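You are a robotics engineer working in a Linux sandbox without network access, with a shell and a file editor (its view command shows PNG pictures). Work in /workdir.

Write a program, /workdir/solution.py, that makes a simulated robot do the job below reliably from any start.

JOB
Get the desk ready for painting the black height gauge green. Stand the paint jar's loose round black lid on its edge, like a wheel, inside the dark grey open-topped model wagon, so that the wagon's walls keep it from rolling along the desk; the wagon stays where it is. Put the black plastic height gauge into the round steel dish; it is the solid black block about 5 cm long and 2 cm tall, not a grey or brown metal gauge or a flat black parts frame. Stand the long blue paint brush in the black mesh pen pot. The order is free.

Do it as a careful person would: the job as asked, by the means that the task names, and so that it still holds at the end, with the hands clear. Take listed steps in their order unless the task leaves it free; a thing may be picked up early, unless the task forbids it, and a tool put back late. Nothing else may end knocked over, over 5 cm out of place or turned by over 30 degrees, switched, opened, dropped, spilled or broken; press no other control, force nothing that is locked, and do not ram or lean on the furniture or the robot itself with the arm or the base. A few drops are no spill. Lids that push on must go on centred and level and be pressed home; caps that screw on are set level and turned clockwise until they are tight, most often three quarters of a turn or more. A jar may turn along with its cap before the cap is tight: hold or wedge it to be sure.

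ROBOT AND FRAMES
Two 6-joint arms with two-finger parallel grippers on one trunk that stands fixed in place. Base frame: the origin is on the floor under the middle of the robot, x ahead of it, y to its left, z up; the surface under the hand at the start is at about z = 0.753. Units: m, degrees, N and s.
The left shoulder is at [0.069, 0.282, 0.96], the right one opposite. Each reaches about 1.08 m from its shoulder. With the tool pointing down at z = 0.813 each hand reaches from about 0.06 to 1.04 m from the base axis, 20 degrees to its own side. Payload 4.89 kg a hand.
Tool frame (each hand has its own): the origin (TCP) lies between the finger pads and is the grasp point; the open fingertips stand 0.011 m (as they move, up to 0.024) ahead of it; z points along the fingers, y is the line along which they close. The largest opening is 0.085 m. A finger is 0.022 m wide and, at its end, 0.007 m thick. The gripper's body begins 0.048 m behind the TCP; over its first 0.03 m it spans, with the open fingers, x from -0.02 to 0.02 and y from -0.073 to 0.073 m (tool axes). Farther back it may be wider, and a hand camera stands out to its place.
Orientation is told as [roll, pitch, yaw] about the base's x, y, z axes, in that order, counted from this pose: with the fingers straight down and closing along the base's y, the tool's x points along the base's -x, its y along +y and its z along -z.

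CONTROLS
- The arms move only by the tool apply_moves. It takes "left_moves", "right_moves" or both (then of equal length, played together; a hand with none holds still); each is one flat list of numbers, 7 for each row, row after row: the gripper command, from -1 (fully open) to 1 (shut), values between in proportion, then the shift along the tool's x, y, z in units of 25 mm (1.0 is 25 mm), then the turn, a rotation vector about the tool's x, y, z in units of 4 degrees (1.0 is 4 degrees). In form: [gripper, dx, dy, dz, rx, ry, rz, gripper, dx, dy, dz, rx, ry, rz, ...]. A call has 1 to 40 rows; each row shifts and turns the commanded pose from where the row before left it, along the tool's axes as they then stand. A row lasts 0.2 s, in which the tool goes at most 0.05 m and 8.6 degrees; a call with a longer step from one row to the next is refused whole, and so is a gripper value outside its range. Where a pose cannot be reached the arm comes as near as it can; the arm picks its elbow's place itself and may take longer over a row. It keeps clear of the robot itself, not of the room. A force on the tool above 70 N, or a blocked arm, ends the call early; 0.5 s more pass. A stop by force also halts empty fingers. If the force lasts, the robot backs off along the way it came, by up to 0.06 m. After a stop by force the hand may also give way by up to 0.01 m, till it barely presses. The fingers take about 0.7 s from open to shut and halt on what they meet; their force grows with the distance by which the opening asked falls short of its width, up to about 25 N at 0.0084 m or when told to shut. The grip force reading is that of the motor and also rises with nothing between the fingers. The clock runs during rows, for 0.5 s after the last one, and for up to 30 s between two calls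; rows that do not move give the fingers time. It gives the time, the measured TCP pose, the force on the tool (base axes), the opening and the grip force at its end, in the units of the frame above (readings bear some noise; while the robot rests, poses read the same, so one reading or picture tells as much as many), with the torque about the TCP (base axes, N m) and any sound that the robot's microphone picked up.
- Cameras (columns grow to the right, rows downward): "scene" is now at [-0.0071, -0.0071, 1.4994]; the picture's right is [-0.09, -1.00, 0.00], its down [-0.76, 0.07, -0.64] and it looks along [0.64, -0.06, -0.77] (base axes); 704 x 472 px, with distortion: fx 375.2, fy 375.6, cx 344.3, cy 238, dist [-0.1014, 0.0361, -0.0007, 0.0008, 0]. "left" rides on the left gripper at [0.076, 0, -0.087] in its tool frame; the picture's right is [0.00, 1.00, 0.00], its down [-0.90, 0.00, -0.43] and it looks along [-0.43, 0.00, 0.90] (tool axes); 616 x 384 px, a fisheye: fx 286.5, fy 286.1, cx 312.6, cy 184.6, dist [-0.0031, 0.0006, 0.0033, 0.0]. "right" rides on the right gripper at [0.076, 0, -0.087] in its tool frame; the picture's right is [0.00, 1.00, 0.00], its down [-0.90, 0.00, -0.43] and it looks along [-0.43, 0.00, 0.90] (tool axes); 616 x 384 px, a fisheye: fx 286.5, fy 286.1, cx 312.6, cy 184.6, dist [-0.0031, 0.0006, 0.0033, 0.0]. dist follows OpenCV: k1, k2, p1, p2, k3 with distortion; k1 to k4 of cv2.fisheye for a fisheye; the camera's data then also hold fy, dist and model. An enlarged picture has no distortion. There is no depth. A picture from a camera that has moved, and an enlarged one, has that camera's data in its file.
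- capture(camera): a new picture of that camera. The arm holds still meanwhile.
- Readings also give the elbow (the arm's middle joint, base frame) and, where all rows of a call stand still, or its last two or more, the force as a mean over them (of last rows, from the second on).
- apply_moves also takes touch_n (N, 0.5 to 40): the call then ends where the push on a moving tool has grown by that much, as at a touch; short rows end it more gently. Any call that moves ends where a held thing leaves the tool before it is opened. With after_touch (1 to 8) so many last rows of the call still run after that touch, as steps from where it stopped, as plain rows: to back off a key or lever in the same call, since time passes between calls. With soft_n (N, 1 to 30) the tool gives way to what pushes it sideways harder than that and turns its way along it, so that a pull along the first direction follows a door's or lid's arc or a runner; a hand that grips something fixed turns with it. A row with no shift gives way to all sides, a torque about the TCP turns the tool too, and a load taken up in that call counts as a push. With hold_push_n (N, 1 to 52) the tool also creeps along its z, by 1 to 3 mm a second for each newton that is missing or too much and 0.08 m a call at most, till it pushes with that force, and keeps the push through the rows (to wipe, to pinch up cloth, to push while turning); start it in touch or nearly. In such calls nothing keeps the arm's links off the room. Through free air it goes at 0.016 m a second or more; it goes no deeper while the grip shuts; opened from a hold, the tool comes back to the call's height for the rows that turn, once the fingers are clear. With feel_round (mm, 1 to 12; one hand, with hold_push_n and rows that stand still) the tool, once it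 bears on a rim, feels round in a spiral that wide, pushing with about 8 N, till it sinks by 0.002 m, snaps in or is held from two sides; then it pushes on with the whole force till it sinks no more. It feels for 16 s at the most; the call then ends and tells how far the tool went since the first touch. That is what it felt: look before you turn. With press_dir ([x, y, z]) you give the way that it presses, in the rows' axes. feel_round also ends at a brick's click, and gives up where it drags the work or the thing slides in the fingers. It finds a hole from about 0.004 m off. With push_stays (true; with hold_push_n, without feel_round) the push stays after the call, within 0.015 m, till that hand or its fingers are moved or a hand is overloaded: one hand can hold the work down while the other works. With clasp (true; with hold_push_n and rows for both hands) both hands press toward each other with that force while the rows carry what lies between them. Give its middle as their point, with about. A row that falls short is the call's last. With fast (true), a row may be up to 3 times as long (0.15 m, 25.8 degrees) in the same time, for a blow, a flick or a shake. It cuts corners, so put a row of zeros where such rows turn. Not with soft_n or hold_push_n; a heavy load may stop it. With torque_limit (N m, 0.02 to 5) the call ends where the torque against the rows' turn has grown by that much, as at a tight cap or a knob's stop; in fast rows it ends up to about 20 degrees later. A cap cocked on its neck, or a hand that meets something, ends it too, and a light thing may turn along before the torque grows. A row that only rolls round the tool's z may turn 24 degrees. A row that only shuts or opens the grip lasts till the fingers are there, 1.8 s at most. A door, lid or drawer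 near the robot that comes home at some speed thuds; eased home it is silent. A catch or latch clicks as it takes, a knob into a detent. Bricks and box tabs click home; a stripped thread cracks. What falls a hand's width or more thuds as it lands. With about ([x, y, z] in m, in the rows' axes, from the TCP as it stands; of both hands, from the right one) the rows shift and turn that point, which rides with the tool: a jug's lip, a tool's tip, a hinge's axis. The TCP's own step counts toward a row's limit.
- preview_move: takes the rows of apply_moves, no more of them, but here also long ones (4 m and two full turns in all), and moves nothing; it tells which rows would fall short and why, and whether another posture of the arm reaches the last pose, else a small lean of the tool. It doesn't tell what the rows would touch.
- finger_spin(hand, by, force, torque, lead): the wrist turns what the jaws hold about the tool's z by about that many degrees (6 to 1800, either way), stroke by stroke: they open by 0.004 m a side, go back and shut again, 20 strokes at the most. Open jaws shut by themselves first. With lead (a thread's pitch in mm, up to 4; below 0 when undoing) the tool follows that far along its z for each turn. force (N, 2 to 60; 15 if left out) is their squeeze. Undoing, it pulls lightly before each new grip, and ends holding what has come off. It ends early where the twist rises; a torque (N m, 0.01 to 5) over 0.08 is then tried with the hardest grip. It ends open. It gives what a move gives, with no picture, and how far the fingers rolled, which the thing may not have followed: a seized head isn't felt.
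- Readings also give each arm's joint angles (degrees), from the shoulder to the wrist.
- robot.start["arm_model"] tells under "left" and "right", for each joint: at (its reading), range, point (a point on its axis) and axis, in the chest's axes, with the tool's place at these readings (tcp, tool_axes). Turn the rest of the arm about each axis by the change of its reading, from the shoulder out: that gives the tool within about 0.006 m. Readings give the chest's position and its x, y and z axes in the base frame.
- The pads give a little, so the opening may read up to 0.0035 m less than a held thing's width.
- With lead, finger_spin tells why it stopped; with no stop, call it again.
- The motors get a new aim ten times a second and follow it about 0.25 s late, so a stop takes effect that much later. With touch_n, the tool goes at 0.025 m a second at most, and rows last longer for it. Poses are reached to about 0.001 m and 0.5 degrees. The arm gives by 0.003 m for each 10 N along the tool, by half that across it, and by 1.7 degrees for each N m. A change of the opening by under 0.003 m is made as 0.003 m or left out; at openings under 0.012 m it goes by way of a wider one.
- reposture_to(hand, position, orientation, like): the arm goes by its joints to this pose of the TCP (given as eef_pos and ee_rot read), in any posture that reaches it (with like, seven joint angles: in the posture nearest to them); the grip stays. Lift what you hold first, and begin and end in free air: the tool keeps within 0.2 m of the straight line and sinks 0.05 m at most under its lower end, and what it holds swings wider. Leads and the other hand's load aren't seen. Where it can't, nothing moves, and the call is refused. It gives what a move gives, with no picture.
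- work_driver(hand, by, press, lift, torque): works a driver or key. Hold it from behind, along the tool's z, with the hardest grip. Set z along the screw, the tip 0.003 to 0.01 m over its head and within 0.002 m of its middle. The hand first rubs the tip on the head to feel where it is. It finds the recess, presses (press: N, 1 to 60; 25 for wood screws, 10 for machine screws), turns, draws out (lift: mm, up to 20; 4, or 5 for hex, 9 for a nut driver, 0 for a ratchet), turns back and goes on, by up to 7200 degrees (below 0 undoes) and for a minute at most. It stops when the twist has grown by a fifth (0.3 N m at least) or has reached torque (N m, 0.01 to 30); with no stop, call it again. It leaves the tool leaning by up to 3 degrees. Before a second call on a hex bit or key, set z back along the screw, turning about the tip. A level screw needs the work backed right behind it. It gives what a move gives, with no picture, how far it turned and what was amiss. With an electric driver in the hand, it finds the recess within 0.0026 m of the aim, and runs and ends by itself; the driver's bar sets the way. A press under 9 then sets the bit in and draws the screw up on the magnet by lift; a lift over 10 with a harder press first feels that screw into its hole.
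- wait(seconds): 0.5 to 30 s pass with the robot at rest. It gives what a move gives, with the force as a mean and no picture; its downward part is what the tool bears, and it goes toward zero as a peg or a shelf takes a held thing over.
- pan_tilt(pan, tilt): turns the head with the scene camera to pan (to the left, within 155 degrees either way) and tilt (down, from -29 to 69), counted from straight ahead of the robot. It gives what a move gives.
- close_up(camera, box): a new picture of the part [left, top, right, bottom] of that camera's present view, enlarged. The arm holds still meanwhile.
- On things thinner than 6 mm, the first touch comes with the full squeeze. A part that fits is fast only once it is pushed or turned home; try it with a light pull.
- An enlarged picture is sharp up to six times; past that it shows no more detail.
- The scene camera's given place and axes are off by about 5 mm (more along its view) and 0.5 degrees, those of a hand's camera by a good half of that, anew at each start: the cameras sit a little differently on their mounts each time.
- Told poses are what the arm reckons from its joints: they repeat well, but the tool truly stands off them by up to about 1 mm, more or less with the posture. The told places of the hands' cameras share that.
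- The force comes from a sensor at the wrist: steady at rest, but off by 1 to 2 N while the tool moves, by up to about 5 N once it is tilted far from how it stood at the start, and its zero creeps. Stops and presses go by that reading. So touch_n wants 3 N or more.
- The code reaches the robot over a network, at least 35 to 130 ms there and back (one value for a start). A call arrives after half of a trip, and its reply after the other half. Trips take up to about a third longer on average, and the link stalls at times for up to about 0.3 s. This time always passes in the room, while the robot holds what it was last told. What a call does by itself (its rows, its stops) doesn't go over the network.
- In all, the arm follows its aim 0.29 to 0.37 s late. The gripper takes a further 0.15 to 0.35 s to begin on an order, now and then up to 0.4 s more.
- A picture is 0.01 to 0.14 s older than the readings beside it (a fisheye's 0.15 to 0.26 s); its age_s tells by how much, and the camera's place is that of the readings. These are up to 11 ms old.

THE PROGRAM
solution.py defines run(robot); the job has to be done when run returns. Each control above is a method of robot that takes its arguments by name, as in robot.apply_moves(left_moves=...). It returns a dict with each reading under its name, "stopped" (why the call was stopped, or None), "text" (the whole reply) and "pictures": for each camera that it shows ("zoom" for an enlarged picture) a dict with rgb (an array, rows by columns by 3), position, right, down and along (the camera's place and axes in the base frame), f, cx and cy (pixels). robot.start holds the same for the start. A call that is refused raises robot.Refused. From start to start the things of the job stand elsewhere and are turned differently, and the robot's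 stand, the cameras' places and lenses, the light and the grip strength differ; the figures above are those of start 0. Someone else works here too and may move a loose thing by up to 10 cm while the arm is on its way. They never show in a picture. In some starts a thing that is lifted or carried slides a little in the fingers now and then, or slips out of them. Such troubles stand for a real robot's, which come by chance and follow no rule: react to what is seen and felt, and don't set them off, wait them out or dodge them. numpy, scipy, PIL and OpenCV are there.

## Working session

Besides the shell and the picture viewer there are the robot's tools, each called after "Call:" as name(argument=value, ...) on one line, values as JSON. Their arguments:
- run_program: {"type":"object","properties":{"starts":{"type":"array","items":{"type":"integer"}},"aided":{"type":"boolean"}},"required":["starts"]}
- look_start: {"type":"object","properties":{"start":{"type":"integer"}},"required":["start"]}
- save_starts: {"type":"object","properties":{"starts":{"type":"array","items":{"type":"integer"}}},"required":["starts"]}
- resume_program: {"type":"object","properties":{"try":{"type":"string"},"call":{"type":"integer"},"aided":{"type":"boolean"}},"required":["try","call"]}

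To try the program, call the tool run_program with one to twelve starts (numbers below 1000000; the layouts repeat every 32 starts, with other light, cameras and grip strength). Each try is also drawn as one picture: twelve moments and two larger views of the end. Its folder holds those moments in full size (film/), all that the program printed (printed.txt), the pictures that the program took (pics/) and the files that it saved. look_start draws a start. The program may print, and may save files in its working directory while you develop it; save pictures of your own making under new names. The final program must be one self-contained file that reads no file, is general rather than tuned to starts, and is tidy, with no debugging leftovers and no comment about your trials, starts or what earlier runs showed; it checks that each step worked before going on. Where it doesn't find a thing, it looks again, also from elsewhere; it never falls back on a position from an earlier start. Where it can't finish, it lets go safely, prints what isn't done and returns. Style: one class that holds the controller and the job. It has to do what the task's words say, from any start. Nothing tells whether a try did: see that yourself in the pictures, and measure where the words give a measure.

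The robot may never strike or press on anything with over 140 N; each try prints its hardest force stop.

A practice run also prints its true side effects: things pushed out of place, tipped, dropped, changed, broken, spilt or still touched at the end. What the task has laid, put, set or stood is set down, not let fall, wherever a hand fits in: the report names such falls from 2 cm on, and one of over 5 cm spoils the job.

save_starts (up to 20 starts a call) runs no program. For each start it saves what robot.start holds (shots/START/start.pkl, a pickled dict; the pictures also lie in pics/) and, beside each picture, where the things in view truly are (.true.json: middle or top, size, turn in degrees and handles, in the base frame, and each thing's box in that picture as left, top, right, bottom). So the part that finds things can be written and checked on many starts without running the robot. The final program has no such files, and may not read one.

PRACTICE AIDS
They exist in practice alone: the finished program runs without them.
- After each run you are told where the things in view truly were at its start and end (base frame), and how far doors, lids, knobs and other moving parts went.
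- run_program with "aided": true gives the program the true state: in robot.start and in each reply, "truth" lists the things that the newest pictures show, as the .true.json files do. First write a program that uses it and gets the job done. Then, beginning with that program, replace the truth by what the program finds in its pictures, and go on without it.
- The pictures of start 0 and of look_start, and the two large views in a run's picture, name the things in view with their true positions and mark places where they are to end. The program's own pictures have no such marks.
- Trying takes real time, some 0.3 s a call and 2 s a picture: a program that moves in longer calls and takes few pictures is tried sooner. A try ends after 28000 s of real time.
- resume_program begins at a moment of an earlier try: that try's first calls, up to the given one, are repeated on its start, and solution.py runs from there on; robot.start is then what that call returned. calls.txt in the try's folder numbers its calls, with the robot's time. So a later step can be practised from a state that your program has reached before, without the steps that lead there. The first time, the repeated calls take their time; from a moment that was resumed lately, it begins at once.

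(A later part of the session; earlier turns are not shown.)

Call:
run_program(starts=[1,6,11,12,13,14,15,16,17,18,19,2], aided=true)

```text
start 1: the program ran to its end; ended at 842 s after 738 calls; force stops 0; side effects: none; picture: runs/010_start1/film.png
truly, at the start (base frame, m): green paint lid middle [0.382, 0.0, 0.755], turned -90.0 degrees; open wagon floor top [0.552, 0.168, 0.765], turned -1.0 degrees; black height gauge middle [0.822, -0.244, 0.763], turned -67.0 degrees; dish top [0.548, -0.388, 0.764], turned 46.0 degrees; art brush middle [0.44, 0.25, 0.755], turned 0.0 degrees; pen pot middle [0.448, 0.32, 0.799], turned -23.0 degrees; open wagon middle [0.552, 0.168, 0.767], turned -1.0 degrees; tweezers middle [0.703, 0.234, 0.757], turned -58.0 degrees; tweezers leg middle [0.705, 0.239, 0.757], turned to -0.0 degrees (shut 0.0, open 5.0); desk lamp head middle [0.966, 0.179, 1.17], turned to -0.0 degrees (shut -25.0, open 50.0); cross screwdriver middle [0.82, 0.41, 0.765], turned -4.0 degrees; green paint jar middle [0.436, 0.063, 0.77], turned -59.0 degrees; steel parts dish middle [0.548, -0.388, 0.771], turned 46.0 degrees; sprue offcut middle [0.562, -0.391, 0.765], turned 81.0 degrees; pencil middle [0.86, 0.375, 0.754], turned 1.0 degrees; blister pack middle [0.843, 0.119, 0.756], turned -96.0 degrees
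truly, at the end (base frame, m): green paint lid middle [0.551, 0.17, 0.781], turned -1.0 degrees; open wagon floor top [0.552, 0.168, 0.765], turned -1.0 degrees; black height gauge middle [0.55, -0.355, 0.774], turned 0.0 degrees; dish top [0.548, -0.388, 0.764], turned 46.0 degrees; art brush middle [0.467, 0.297, 0.847], turned -50.0 degrees; pen pot middle [0.448, 0.32, 0.799], turned -23.0 degrees
truly, parts that move: tweezers leg turns from 0 (shut) to 5 (open) degrees: -0 at the start, -0 to -0 on the way, -0 at the end; desk lamp head turns from -25 (shut) to 50 (open) degrees: -0 at the start, -0 to -0 on the way, -0 at the end; keyboard back arrow key slides from 0 (shut) to 4 (open) mm: -0 at the start, -0 to -0 on the way, -0 at the end; keyboard down arrow key slides from 0 (shut) to 4 (open) mm: -0 at the start, -0 to -0 on the way, -0 at the end; keyboard second ctrl key slides from 0 (shut) to 4 (open) mm: -0 at the start, -0 to -0 on the way, -0 at the end; keyboard forward arrow key slides from 0 (shut) to 4 (open) mm: -0 at the start, -0 to -0 on the way, -0 at the end; ink pad lid turns from 0 (shut) to 178 (open) degrees: 178 at the start, 178 to 178 on the way, 178 at the end; speed knob turns from 0 (shut) to 270 (open) degrees: 0 at the start, 0 to 0 on the way, 0 at the end

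start 6: the program ran to its end; ended at 205 s after 147 calls; force stops 0; side effects: none; picture: runs/010_start6/film.png
truly, at the start (base frame, m): green paint lid middle [0.382, 0.0, 0.755], turned -90.0 degrees; open wagon floor top [0.554, 0.02, 0.765], turned 83.0 degrees; black height gauge middle [0.686, -0.135, 0.763], turned 149.0 degrees; dish top [0.455, -0.469, 0.764], turned 95.0 degrees; art brush middle [0.439, 0.121, 0.755], turned -4.0 degrees; pen pot middle [0.54, 0.461, 0.799], turned -139.0 degrees; green paint jar middle [0.46, 0.045, 0.77], turned -134.0 degrees; open wagon middle [0.554, 0.02, 0.767], turned 83.0 degrees; tweezers middle [0.703, 0.234, 0.757], turned -58.0 degrees; tweezers leg middle [0.705, 0.239, 0.757], turned to -0.0 degrees (shut 0.0, open 5.0); scratched height gauge middle [0.745, 0.019, 0.759], turned 180.0 degrees; desk lamp head middle [0.966, 0.179, 1.17], turned to -0.0 degrees (shut -25.0, open 50.0); grey height gauge middle [0.786, 0.026, 0.76], turned -53.0 degrees
truly, at the end (base frame, m): green paint lid middle [0.554, 0.02, 0.781], turned 84.0 degrees; open wagon floor top [0.554, 0.02, 0.765], turned 83.0 degrees; black height gauge middle [0.479, -0.491, 0.774], turned -135.0 degrees; dish top [0.455, -0.469, 0.764], turned 95.0 degrees; art brush middle [0.559, 0.438, 0.846], turned -49.0 degrees; pen pot middle [0.54, 0.461, 0.799], turned -139.0 degrees; sprue offcut middle [0.466, -0.46, 0.765], turned 130.0 degrees; steel parts dish middle [0.455, -0.469, 0.771], turned 95.0 degrees
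truly, parts that move: tweezers leg turns from 0 (shut) to 5 (open) degrees: -0 at the start, -0 to -0 on the way, -0 at the end; desk lamp head turns from -25 (shut) to 50 (open) degrees: -0 at the start, -0 to -0 on the way, -0 at the end; keyboard fn key slides from 0 (shut) to 4 (open) mm: -0 at the start, -0 to -0 on the way, -0 at the end; keyboard menu key slides from 0 (shut) to 4 (open) mm: -0 at the start, -0 to -0 on the way, -0 at the end; speed knob turns from 0 (shut) to 270 (open) degrees: 0 at the start, 0 to 0 on the way, 0 at the end; direction slider slides from 0 (shut) to 18 (open) mm: 18 at the start, 18 to 18 on the way, 18 at the end; throttle power key slides from 0 (shut) to 2 (open) mm: -0 at the start, -0 to -0 on the way, -0 at the end; ink pad lid turns from 0 (shut) to 178 (open) degrees: 178 at the start, 178 to 178 on the way, 178 at the end

start 11: the program ran to its end; ended at 245 s after 203 calls; force stops 0; side effects: none; picture: runs/010_start11/film.png
truly, at the start (base frame, m): green paint lid middle [0.432, 0.0, 0.755], turned -90.0 degrees; open wagon floor top [0.504, 0.081, 0.765], turned 57.0 degrees; black height gauge middle [0.794, -0.201, 0.763], turned -169.0 degrees; dish top [0.594, -0.36, 0.764], turned -107.0 degrees; art brush middle [0.537, 0.279, 0.755], turned -137.0 degrees; pen pot middle [0.572, 0.5, 0.799], turned 81.0 degrees; green paint jar middle [0.445, -0.234, 0.77], turned -152.0 degrees; open wagon middle [0.504, 0.081, 0.767], turned 57.0 degrees; steel parts dish middle [0.594, -0.36, 0.771], turned -107.0 degrees
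truly, at the end (base frame, m): green paint lid middle [0.506, 0.083, 0.781], turned 58.0 degrees; open wagon floor top [0.504, 0.081, 0.765], turned 57.0 degrees; black height gauge middle [0.578, -0.333, 0.774], turned -150.0 degrees; dish top [0.594, -0.36, 0.764], turned -107.0 degrees; art brush middle [0.594, 0.479, 0.847], turned -50.0 degrees; pen pot middle [0.572, 0.5, 0.799], turned 81.0 degrees
truly, parts that move: tweezers leg turns from 0 (shut) to 5 (open) degrees: -0 at the start, -0 to -0 on the way, -0 at the end; keyboard menu key slides from 0 (shut) to 4 (open) mm: -0 at the start, -0 to -0 on the way, -0 at the end; keyboard second ctrl key slides from 0 (shut) to 4 (open) mm: -0 at the start, -0 to -0 on the way, -0 at the end; keyboard fn key slides from 0 (shut) to 4 (open) mm: -0 at the start, -0 to -0 on the way, -0 at the end; keyboard back arrow key slides from 0 (shut) to 4 (open) mm: -0 at the start, -0 to -0 on the way, -0 at the end; keyboard second alt key slides from 0 (shut) to 4 (open) mm: -0 at the start, -0 to -0 on the way, -0 at the end; keyboard down arrow key slides from 0 (shut) to 4 (open) mm: -0 at the start, -0 to -0 on the way, -0 at the end; keyboard second shift key slides from 0 (shut) to 4 (open) mm: -0 at the start, -0 to -0 on the way, -0 at the end

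start 12: the program ran to its end; ended at 219 s after 164 calls; force stops 0; side effects: none; picture: runs/010_start12/film.png
truly, at the start (base frame, m): green paint lid middle [0.432, 0.05, 0.755], turned -90.0 degrees; open wagon floor top [0.458, 0.16, 0.765], turned -143.0 degrees; black height gauge middle [0.731, -0.013, 0.763], turned -136.0 degrees; dish top [0.535, -0.454, 0.764], turned -161.0 degrees; art brush middle [0.482, 0.466, 0.755], turned -152.0 degrees; pen pot middle [0.61, 0.39, 0.799], turned -109.0 degrees; green paint jar middle [0.613, -0.218, 0.77], turned 41.0 degrees; open wagon middle [0.458, 0.16, 0.767], turned -143.0 degrees; tweezers middle [0.753, 0.284, 0.757], turned -58.0 degrees; tweezers leg middle [0.755, 0.289, 0.757], turned to -0.0 degrees (shut 0.0, open 5.0); studded height gauge middle [0.816, 0.034, 0.759], turned -82.0 degrees; rubber stamp middle [0.635, 0.69, 0.788], turned -90.0 degrees; scratched height gauge middle [0.795, 0.069, 0.759], turned 180.0 degrees
truly, at the end (base frame, m): green paint lid middle [0.46, 0.161, 0.781], turned 37.0 degrees; open wagon floor top [0.458, 0.16, 0.765], turned -143.0 degrees; black height gauge middle [0.522, -0.481, 0.774], turned 149.0 degrees; dish top [0.535, -0.454, 0.764], turned -161.0 degrees; art brush middle [0.634, 0.373, 0.847], turned -33.0 degrees; pen pot middle [0.61, 0.39, 0.799], turned -109.0 degrees
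truly, parts that move: tweezers leg turns from 0 (shut) to 5 (open) degrees: -0 at the start, -0 to -0 on the way, -0 at the end; keyboard fn key slides from 0 (shut) to 4 (open) mm: -0 at the start, -0 to -0 on the way, -0 at the end; direction slider slides from 0 (shut) to 18 (open) mm: 18 at the start, 18 to 18 on the way, 18 at the end; speed knob turns from 0 (shut) to 270 (open) degrees: 0 at the start, 0 to 0 on the way, 0 at the end; throttle power key slides from 0 (shut) to 2 (open) mm: -0 at the start, -0 to -0 on the way, -0 at the end; ink pad lid turns from 0 (shut) to 178 (open) degrees: 178 at the start, 178 to 178 on the way, 178 at the end; number pad zero key slides from 0 (shut) to 3 (open) mm: -0 at the start, -0 to -0 on the way, -0 at the end; number pad one key slides from 0 (shut) to 3 (open) mm: -0 at the start, -0 to -0 on the way, -0 at the end

start 13: the program ran to its end; ended at 192 s after 148 calls; force stops 0; side effects: none; picture: runs/010_start13/film.png
truly, at the start (base frame, m): green paint lid middle [0.382, 0.0, 0.755], turned -90.0 degrees; open wagon floor top [0.589, -0.095, 0.765], turned -116.0 degrees; black height gauge middle [0.664, -0.182, 0.763], turned -35.0 degrees; dish top [0.508, -0.286, 0.764], turned -84.0 degrees; art brush middle [0.545, 0.142, 0.755], turned -74.0 degrees; pen pot middle [0.475, 0.331, 0.799], turned -17.0 degrees; steel parts dish middle [0.508, -0.286, 0.771], turned -84.0 degrees; green paint jar middle [0.446, -0.124, 0.77], turned 138.0 degrees; open wagon middle [0.589, -0.095, 0.767], turned -116.0 degrees; tweezers middle [0.703, 0.234, 0.757], turned -58.0 degrees; desk lamp head middle [0.966, 0.179, 1.17], turned to -0.0 degrees (shut -25.0, open 50.0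); tweezers leg middle [0.705, 0.239, 0.757], turned to -0.0 degrees (shut 0.0, open 5.0)
truly, at the end (base frame, m): green paint lid middle [0.591, -0.094, 0.781], turned -116.0 degrees; open wagon floor top [0.589, -0.095, 0.765], turned -116.0 degrees; black height gauge middle [0.487, -0.261, 0.774], turned 46.0 degrees; dish top [0.508, -0.286, 0.764], turned -84.0 degrees; art brush middle [0.493, 0.307, 0.847], turned -54.0 degrees; pen pot middle [0.475, 0.331, 0.799], turned -17.0 degrees
truly, parts that move: desk lamp head turns from -25 (shut) to 50 (open) degrees: -0 at the start, -0 to -0 on the way, -0 at the end; tweezers leg turns from 0 (shut) to 5 (open) degrees: -0 at the start, -0 to -0 on the way, -0 at the end; keyboard second ctrl key slides from 0 (shut) to 4 (open) mm: -0 at the start, -0 to -0 on the way, -0 at the end; keyboard menu key slides from 0 (shut) to 4 (open) mm: -0 at the start, -0 to -0 on the way, -0 at the end; keyboard back arrow key slides from 0 (shut) to 4 (open) mm: -0 at the start, -0 to -0 on the way, -0 at the end; ink pad lid turns from 0 (shut) to 178 (open) degrees: 178 at the start, 178 to 178 on the way, 178 at the end

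start 14: the program ran to its end; ended at 254 s after 223 calls; force stops 0; side effects: none; picture: runs/010_start14/film.png
truly, at the start (base frame, m): green paint lid middle [0.382, 0.05, 0.755], turned -90.0 degrees; open wagon floor top [0.566, 0.179, 0.765], turned 93.0 degrees; black height gauge middle [0.662, 0.052, 0.763], turned -22.0 degrees; dish top [0.579, -0.459, 0.764], turned 92.0 degrees; art brush middle [0.477, 0.104, 0.755], turned -89.0 degrees; pen pot middle [0.625, 0.464, 0.799], turned -132.0 degrees; cross screwdriver middle [0.82, 0.46, 0.765], turned -4.0 degrees; tweezers middle [0.703, 0.284, 0.757], turned -58.0 degrees; tweezers leg middle [0.705, 0.289, 0.757], turned to -0.0 degrees (shut 0.0, open 5.0); desk lamp head middle [0.966, 0.229, 1.17], turned to -0.0 degrees (shut -25.0, open 50.0); pencil middle [0.86, 0.425, 0.754], turned 1.0 degrees; small screwdriver middle [0.74, 0.605, 0.754], turned 28.0 degrees; green paint jar middle [0.483, -0.073, 0.77], turned 25.0 degrees; open wagon middle [0.566, 0.179, 0.767], turned 93.0 degrees; rubber stamp middle [0.585, 0.69, 0.788], turned -90.0 degrees; blister pack middle [0.843, 0.169, 0.756], turned -96.0 degrees
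truly, at the end (base frame, m): green paint lid middle [0.567, 0.177, 0.781], turned -86.0 degrees; open wagon floor top [0.566, 0.179, 0.765], turned 94.0 degrees; black height gauge middle [0.598, -0.477, 0.774], turned 45.0 degrees; dish top [0.579, -0.459, 0.764], turned 92.0 degrees; art brush middle [0.639, 0.438, 0.847], turned -53.0 degrees; pen pot middle [0.625, 0.464, 0.799], turned -132.0 degrees
truly, parts that move: tweezers leg turns from 0 (shut) to 5 (open) degrees: -0 at the start, -0 to -0 on the way, -0 at the end; desk lamp head turns from -25 (shut) to 50 (open) degrees: -0 at the start, -0 to -0 on the way, -0 at the end; speed knob turns from 0 (shut) to 270 (open) degrees: 0 at the start, 0 to 0 on the way, 0 at the end; direction slider slides from 0 (shut) to 18 (open) mm: 18 at the start, 18 to 18 on the way, 18 at the end; throttle power key slides from 0 (shut) to 2 (open) mm: -0 at the start, -0 to -0 on the way, -0 at the end; keyboard forward arrow key slides from 0 (shut) to 4 (open) mm: -0 at the start, -0 to -0 on the way, -0 at the end; keyboard down arrow key slides from 0 (shut) to 4 (open) mm: -0 at the start, -0 to -0 on the way, -0 at the end; model shunter axle turns from 0 (shut) to 360 (open) degrees: 0 at the start, 0 to 0 on the way, 0 at the end

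start 15: the program ran to its end; ended at 1462 s after 1282 calls; force stops 0; side effects: open wagon was pushed out of place; picture: runs/010_start15/film.png
truly, at the start (base frame, m): green paint lid middle [0.382, 0.0, 0.755], turned -90.0 degrees; open wagon floor top [0.46, 0.005, 0.765], turned 54.0 degrees; black height gauge middle [0.791, -0.179, 0.763], turned 178.0 degrees; dish top [0.48, -0.501, 0.764], turned 133.0 degrees; art brush middle [0.615, 0.343, 0.755], turned -175.0 degrees; pen pot middle [0.57, 0.179, 0.799], turned -96.0 degrees; green paint jar middle [0.499, -0.315, 0.77], turned -174.0 degrees; tweezers middle [0.703, 0.234, 0.757], turned -58.0 degrees; tweezers leg middle [0.705, 0.239, 0.757], turned to -0.0 degrees (shut 0.0, open 5.0); sprue offcut middle [0.483, -0.487, 0.765], turned 168.0 degrees; cross screwdriver middle [0.82, 0.41, 0.765], turned -4.0 degrees; steel parts dish middle [0.48, -0.501, 0.771], turned 133.0 degrees; model shunter middle [0.71, -0.535, 0.794], turned -90.0 degrees; open wagon middle [0.46, 0.005, 0.767], turned 54.0 degrees; zip bag middle [0.813, -0.102, 0.754], its own corners [[0.786, -0.079, 0.753], [0.794, -0.131, 0.754], [0.839, -0.124, 0.754], [0.832, -0.073, 0.753]], 100% lying open; pencil middle [0.86, 0.375, 0.754], turned 1.0 degrees
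truly, at the end (base frame, m): green paint lid middle [0.562, 0.068, 0.778], turned 3.0 degrees; open wagon floor top [0.552, 0.066, 0.765], turned 0.0 degrees; black height gauge middle [0.508, -0.501, 0.774], turned 90.0 degrees; dish top [0.48, -0.501, 0.764], turned 133.0 degrees; art brush middle [0.571, 0.15, 0.847], turned -99.0 degrees; pen pot middle [0.574, 0.18, 0.799], turned -94.0 degrees
truly, parts that move: tweezers leg turns from 0 (shut) to 5 (open) degrees: -0 at the start, -0 to -0 on the way, -0 at the end; keyboard second alt key slides from 0 (shut) to 4 (open) mm: -0 at the start, -0 to -0 on the way, -0 at the end; keyboard back arrow key slides from 0 (shut) to 4 (open) mm: -0 at the start, -0 to -0 on the way, -0 at the end; keyboard down arrow key slides from 0 (shut) to 4 (open) mm: -0 at the start, -0 to -0 on the way, -0 at the end; keyboard second ctrl key slides from 0 (shut) to 4 (open) mm: -0 at the start, -0 to -0 on the way, -0 at the end; keyboard forward arrow key slides from 0 (shut) to 4 (open) mm: -0 at the start, -0 to -0 on the way, -0 at the end; speed knob turns from 0 (shut) to 270 (open) degrees: 0 at the start, 0 to 0 on the way, 0 at the end; direction slider slides from 0 (shut) to 18 (open) mm: 18 at the start, 18 to 18 on the way, 18 at the end

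start 16: the program ran to its end; ended at 215 s after 169 calls; force stops 0; side effects: none; picture: runs/010_start16/film.png
truly, at the start (base frame, m): green paint lid middle [0.382, -0.05, 0.755], turned -90.0 degrees; open wagon floor top [0.581, -0.167, 0.765], turned -46.0 degrees; black height gauge middle [0.779, -0.273, 0.763], turned -133.0 degrees; dish top [0.492, -0.422, 0.764], turned -132.0 degrees; art brush middle [0.438, 0.307, 0.755], turned 140.0 degrees; pen pot middle [0.602, 0.271, 0.801], turned -87.0 degrees; open wagon middle [0.581, -0.167, 0.767], turned -46.0 degrees; desk lamp head middle [0.966, 0.129, 1.17], turned to -0.0 degrees (shut -25.0, open 50.0); tweezers middle [0.703, 0.184, 0.757], turned -58.0 degrees; tweezers leg middle [0.705, 0.189, 0.757], turned to -0.0 degrees (shut 0.0, open 5.0); green paint jar middle [0.387, -0.262, 0.77], turned 22.0 degrees; steel parts dish middle [0.492, -0.422, 0.771], turned -132.0 degrees
truly, at the end (base frame, m): green paint lid middle [0.582, -0.168, 0.781], turned 135.0 degrees; open wagon floor top [0.581, -0.167, 0.765], turned -46.0 degrees; black height gauge middle [0.493, -0.395, 0.774], turned -180.0 degrees; dish top [0.492, -0.422, 0.764], turned -132.0 degrees; art brush middle [0.602, 0.241, 0.848], turned -90.0 degrees; pen pot middle [0.602, 0.271, 0.801], turned -87.0 degrees; steel parts dish middle [0.492, -0.422, 0.771], turned -132.0 degrees
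truly, parts that move: desk lamp head turns from -25 (shut) to 50 (open) degrees: -0 at the start, -0 to -0 on the way, -0 at the end; tweezers leg turns from 0 (shut) to 5 (open) degrees: -0 at the start, -0 to -0 on the way, -0 at the end; keyboard menu key slides from 0 (shut) to 4 (open) mm: -0 at the start, -0 to -0 on the way, -0 at the end; keyboard second ctrl key slides from 0 (shut) to 4 (open) mm: -0 at the start, -0 to -0 on the way, -0 at the end; keyboard fn key slides from 0 (shut) to 4 (open) mm: -0 at the start, -0 to -0 on the way, -0 at the end; keyboard back arrow key slides from 0 (shut) to 4 (open) mm: -0 at the start, -0 to -0 on the way, -0 at the end; keyboard second alt key slides from 0 (shut) to 4 (open) mm: -0 at the start, -0 to -0 on the way, -0 at the end; keyboard down arrow key slides from 0 (shut) to 4 (open) mm: -0 at the start, -0 to -0 on the way, -0 at the end

start 17: the program ran to its end; ended at 201 s after 145 calls; force stops 0; side effects: none; picture: runs/010_start17/film.png
truly, at the start (base frame, m): green paint lid middle [0.382, 0.0, 0.755], turned -90.0 degrees; open wagon floor top [0.456, -0.16, 0.765], turned 102.0 degrees; black height gauge middle [0.742, -0.246, 0.763], turned -128.0 degrees; dish top [0.447, -0.376, 0.764], turned -13.0 degrees; art brush middle [0.437, 0.374, 0.755], turned -160.0 degrees; pen pot middle [0.454, 0.136, 0.799], turned 122.0 degrees; tweezers middle [0.703, 0.234, 0.757], turned -58.0 degrees; tweezers leg middle [0.705, 0.239, 0.757], turned to -0.0 degrees (shut 0.0, open 5.0); sprue offcut middle [0.44, -0.362, 0.765], turned 7.0 degrees; open wagon middle [0.456, -0.16, 0.767], turned 102.0 degrees; steel parts dish middle [0.447, -0.376, 0.771], turned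 -13.0 degrees; sprue offcut middle [0.452, -0.39, 0.765], turned 22.0 degrees; scratched height gauge middle [0.745, 0.019, 0.759], turned 180.0 degrees; green paint jar middle [0.465, -0.027, 0.77], turned -151.0 degrees; blister pack middle [0.843, 0.119, 0.756], turned -96.0 degrees; grey height gauge middle [0.786, 0.026, 0.76], turned -53.0 degrees
truly, at the end (base frame, m): green paint lid middle [0.457, -0.161, 0.781], turned 102.0 degrees; open wagon floor top [0.456, -0.16, 0.765], turned 102.0 degrees; black height gauge middle [0.476, -0.359, 0.774], turned -60.0 degrees; dish top [0.447, -0.376, 0.764], turned -13.0 degrees; art brush middle [0.459, 0.107, 0.847], turned -76.0 degrees; pen pot middle [0.454, 0.136, 0.799], turned 122.0 degrees; sprue offcut middle [0.452, -0.39, 0.765], turned 22.0 degrees; sprue offcut middle [0.44, -0.362, 0.765], turned 7.0 degrees; steel parts dish middle [0.447, -0.376, 0.771], turned -13.0 degrees
truly, parts that move: tweezers leg turns from 0 (shut) to 5 (open) degrees: -0 at the start, -0 to -0 on the way, -0 at the end; keyboard second ctrl key slides from 0 (shut) to 4 (open) mm: -0 at the start, -0 to -0 on the way, -0 at the end; keyboard back arrow key slides from 0 (shut) to 4 (open) mm: -0 at the start, -0 to -0 on the way, -0 at the end; keyboard menu key slides from 0 (shut) to 4 (open) mm: -0 at the start, -0 to -0 on the way, -0 at the end; keyboard down arrow key slides from 0 (shut) to 4 (open) mm: -0 at the start, -0 to -0 on the way, -0 at the end; keyboard forward arrow key slides from 0 (shut) to 4 (open) mm: -0 at the start, -0 to -0 on the way, -0 at the end; keyboard fn key slides from 0 (shut) to 4 (open) mm: -0 at the start, -0 to -0 on the way, -0 at the end; keyboard second alt key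 slides from 0 (shut) to 4 (open) mm: -0 at the start, -0 to -0 on the way, -0 at the end

start 18: the program ran to its end; ended at 208 s after 148 calls; force stops 0; side effects: none; picture: runs/010_start18/film.png
truly, at the start (base frame, m): green paint lid middle [0.382, 0.0, 0.755], turned -90.0 degrees; open wagon floor top [0.575, 0.069, 0.765], turned -79.0 degrees; black height gauge middle [0.769, -0.202, 0.763], turned 86.0 degrees; dish top [0.515, -0.278, 0.764], turned -88.0 degrees; art brush middle [0.444, 0.104, 0.755], turned 171.0 degrees; pen pot middle [0.475, 0.361, 0.799], turned -141.0 degrees; tweezers middle [0.703, 0.234, 0.757], turned -58.0 degrees; tweezers leg middle [0.705, 0.239, 0.757], turned to -0.0 degrees (shut 0.0, open 5.0); sprue offcut middle [0.527, -0.268, 0.765], turned -68.0 degrees; steel parts dish middle [0.515, -0.278, 0.771], turned -88.0 degrees; sprue offcut middle [0.503, -0.287, 0.765], turned -53.0 degrees; open wagon middle [0.575, 0.069, 0.767], turned -79.0 degrees; cross screwdriver middle [0.82, 0.41, 0.765], turned -4.0 degrees; green paint jar middle [0.575, -0.118, 0.77], turned 63.0 degrees; pencil middle [0.86, 0.375, 0.754], turned 1.0 degrees; blister pack middle [0.843, 0.119, 0.756], turned -96.0 degrees
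truly, at the end (base frame, m): green paint lid middle [0.576, 0.067, 0.781], turned -78.0 degrees; open wagon floor top [0.575, 0.069, 0.765], turned -79.0 degrees; black height gauge middle [0.495, -0.251, 0.774], turned 45.0 degrees; dish top [0.515, -0.278, 0.764], turned -88.0 degrees; art brush middle [0.494, 0.338, 0.847], turned -54.0 degrees; pen pot middle [0.475, 0.361, 0.799], turned -141.0 degrees
truly, parts that move: tweezers leg turns from 0 (shut) to 5 (open) degrees: -0 at the start, -0 to -0 on the way, -0 at the end; keyboard forward arrow key slides from 0 (shut) to 4 (open) mm: -0 at the start, -0 to -0 on the way, -0 at the end; speed knob turns from 0 (shut) to 270 (open) degrees: 0 at the start, 0 to 0 on the way, 0 at the end; keyboard down arrow key slides from 0 (shut) to 4 (open) mm: -0 at the start, -0 to -0 on the way, -0 at the end; keyboard fn key slides from 0 (shut) to 4 (open) mm: -0 at the start, -0 to -0 on the way, -0 at the end; keyboard menu key slides from 0 (shut) to 4 (open) mm: -0 at the start, -0 to -0 on the way, -0 at the end; keyboard second alt key slides from 0 (shut) to 4 (open) mm: -0 at the start, -0 to -0 on the way, -0 at the end; keyboard second ctrl key slides from 0 (shut) to 4 (open) mm: -0 at the start, -0 to -0 on the way, -0 at the end

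start 19: the program ran to its end; ended at 738 s after 648 calls; force stops 0; side effects: paint brush on the floor; picture: runs/010_start19/film.png
truly, at the start (base frame, m): green paint lid middle [0.382, 0.0, 0.755], turned -90.0 degrees; open wagon floor top [0.584, 0.174, 0.765], turned -33.0 degrees; black height gauge middle [0.728, -0.237, 0.763], turned -146.0 degrees; dish top [0.457, -0.427, 0.764], turned -34.0 degrees; art brush middle [0.432, 0.218, 0.755], turned 58.0 degrees; pen pot middle [0.522, 0.499, 0.799], turned -31.0 degrees; tweezers middle [0.703, 0.234, 0.757], turned -58.0 degrees; open wagon middle [0.584, 0.174, 0.767], turned -33.0 degrees; tweezers leg middle [0.705, 0.239, 0.757], turned to -0.0 degrees (shut 0.0, open 5.0); desk lamp head middle [0.966, 0.179, 1.17], turned to -0.0 degrees (shut -25.0, open 50.0); green paint jar middle [0.51, -0.107, 0.77], turned -134.0 degrees; sprue offcut middle [0.455, -0.412, 0.765], turned -14.0 degrees; steel parts dish middle [0.457, -0.427, 0.771], turned -34.0 degrees; sprue offcut middle [0.457, -0.442, 0.765], turned 1.0 degrees; cross screwdriver middle [0.82, 0.41, 0.765], turned -4.0 degrees; model shunter middle [0.71, -0.535, 0.794], turned -90.0 degrees
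truly, at the end (base frame, m): green paint lid middle [0.582, 0.175, 0.781], turned -33.0 degrees; open wagon floor top [0.584, 0.174, 0.765], turned -33.0 degrees; black height gauge middle [0.491, -0.429, 0.774], turned -90.0 degrees; dish top [0.457, -0.427, 0.764], turned -34.0 degrees; art brush middle [0.2, 0.809, 0.005], turned -75.0 degrees; pen pot middle [0.522, 0.499, 0.799], turned -31.0 degrees; sprue offcut middle [0.455, -0.412, 0.765], turned -14.0 degrees; sprue offcut middle [0.457, -0.442, 0.765], turned 1.0 degrees; steel parts dish middle [0.457, -0.427, 0.771], turned -34.0 degrees
truly, parts that move: tweezers leg turns from 0 (shut) to 5 (open) degrees: -0 at the start, -0 to -0 on the way, -0 at the end; desk lamp head turns from -25 (shut) to 50 (open) degrees: -0 at the start, -0 to -0 on the way, -0 at the end; keyboard second ctrl key slides from 0 (shut) to 4 (open) mm: -0 at the start, -0 to -0 on the way, -0 at the end; keyboard back arrow key slides from 0 (shut) to 4 (open) mm: -0 at the start, -0 to -0 on the way, -0 at the end; keyboard menu key slides from 0 (shut) to 4 (open) mm: -0 at the start, -0 to -0 on the way, -0 at the end; keyboard down arrow key slides from 0 (shut) to 4 (open) mm: -0 at the start, -0 to -0 on the way, -0 at the end; keyboard fn key slides from 0 (shut) to 4 (open) mm: -0 at the start, -0 to -0 on the way, -0 at the end; keyboard forward arrow key slides from 0 (shut) to 4 (open) mm: -0 at the start, -0 to -0 on the way, -0 at the end

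start 2: the program ran to its end; ended at 270 s after 199 calls; force stops 0; side effects: none; picture: runs/010_start2/film.png
truly, at the start (base frame, m): green paint lid middle [0.382, 0.0, 0.755], turned -90.0 degrees; open wagon floor top [0.483, 0.132, 0.765], turned -180.0 degrees; black height gauge middle [0.801, -0.231, 0.763], turned 116.0 degrees; dish top [0.504, -0.298, 0.764], turned -14.0 degrees; art brush middle [0.51, 0.446, 0.755], turned 8.0 degrees; pen pot middle [0.472, 0.253, 0.799], turned 9.0 degrees; tweezers middle [0.703, 0.234, 0.757], turned -58.0 degrees; tweezers leg middle [0.705, 0.239, 0.757], turned to -0.0 degrees (shut 0.0, open 5.0); cross screwdriver middle [0.82, 0.41, 0.765], turned -4.0 degrees; small screwdriver middle [0.74, 0.555, 0.754], turned 28.0 degrees; green paint jar middle [0.438, -0.094, 0.77], turned -59.0 degrees; sprue offcut middle [0.497, -0.284, 0.765], turned 6.0 degrees; steel parts dish middle [0.504, -0.298, 0.771], turned -14.0 degrees; sprue offcut middle [0.509, -0.312, 0.765], turned 21.0 degrees; rubber stamp middle [0.585, 0.64, 0.788], turned -90.0 degrees; pencil middle [0.86, 0.375, 0.754], turned 1.0 degrees
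truly, at the end (base frame, m): green paint lid middle [0.485, 0.132, 0.781], turned 1.0 degrees; open wagon floor top [0.483, 0.132, 0.765], turned -180.0 degrees; black height gauge middle [0.527, -0.285, 0.774], turned 120.0 degrees; dish top [0.504, -0.298, 0.764], turned -14.0 degrees; art brush middle [0.476, 0.224, 0.846], turned -80.0 degrees; pen pot middle [0.472, 0.253, 0.799], turned 9.0 degrees
truly, parts that move: tweezers leg turns from 0 (shut) to 5 (open) degrees: -0 at the start, -0 to -0 on the way, -0 at the end; keyboard down arrow key slides from 0 (shut) to 4 (open) mm: -0 at the start, -0 to -0 on the way, -0 at the end; keyboard forward arrow key slides from 0 (shut) to 4 (open) mm: -0 at the start, -0 to -0 on the way, -0 at the end; keyboard back arrow key slides from 0 (shut) to 4 (open) mm: -0 at the start, -0 to -0 on the way, -0 at the end; keyboard second ctrl key slides from 0 (shut) to 4 (open) mm: -0 at the start, -0 to -0 on the way, -0 at the end; keyboard up arrow key slides from 0 (shut) to 4 (open) mm: -0 at the start, -0 to -0 on the way, -0 at the end; keyboard menu key slides from 0 (shut) to 4 (open) mm: -0 at the start, -0 to -0 on the way, -0 at the end; keyboard second shift key slides from 0 (shut) to 4 (open) mm: -0 at the start, -0 to -0 on the way, -0 at the end
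```

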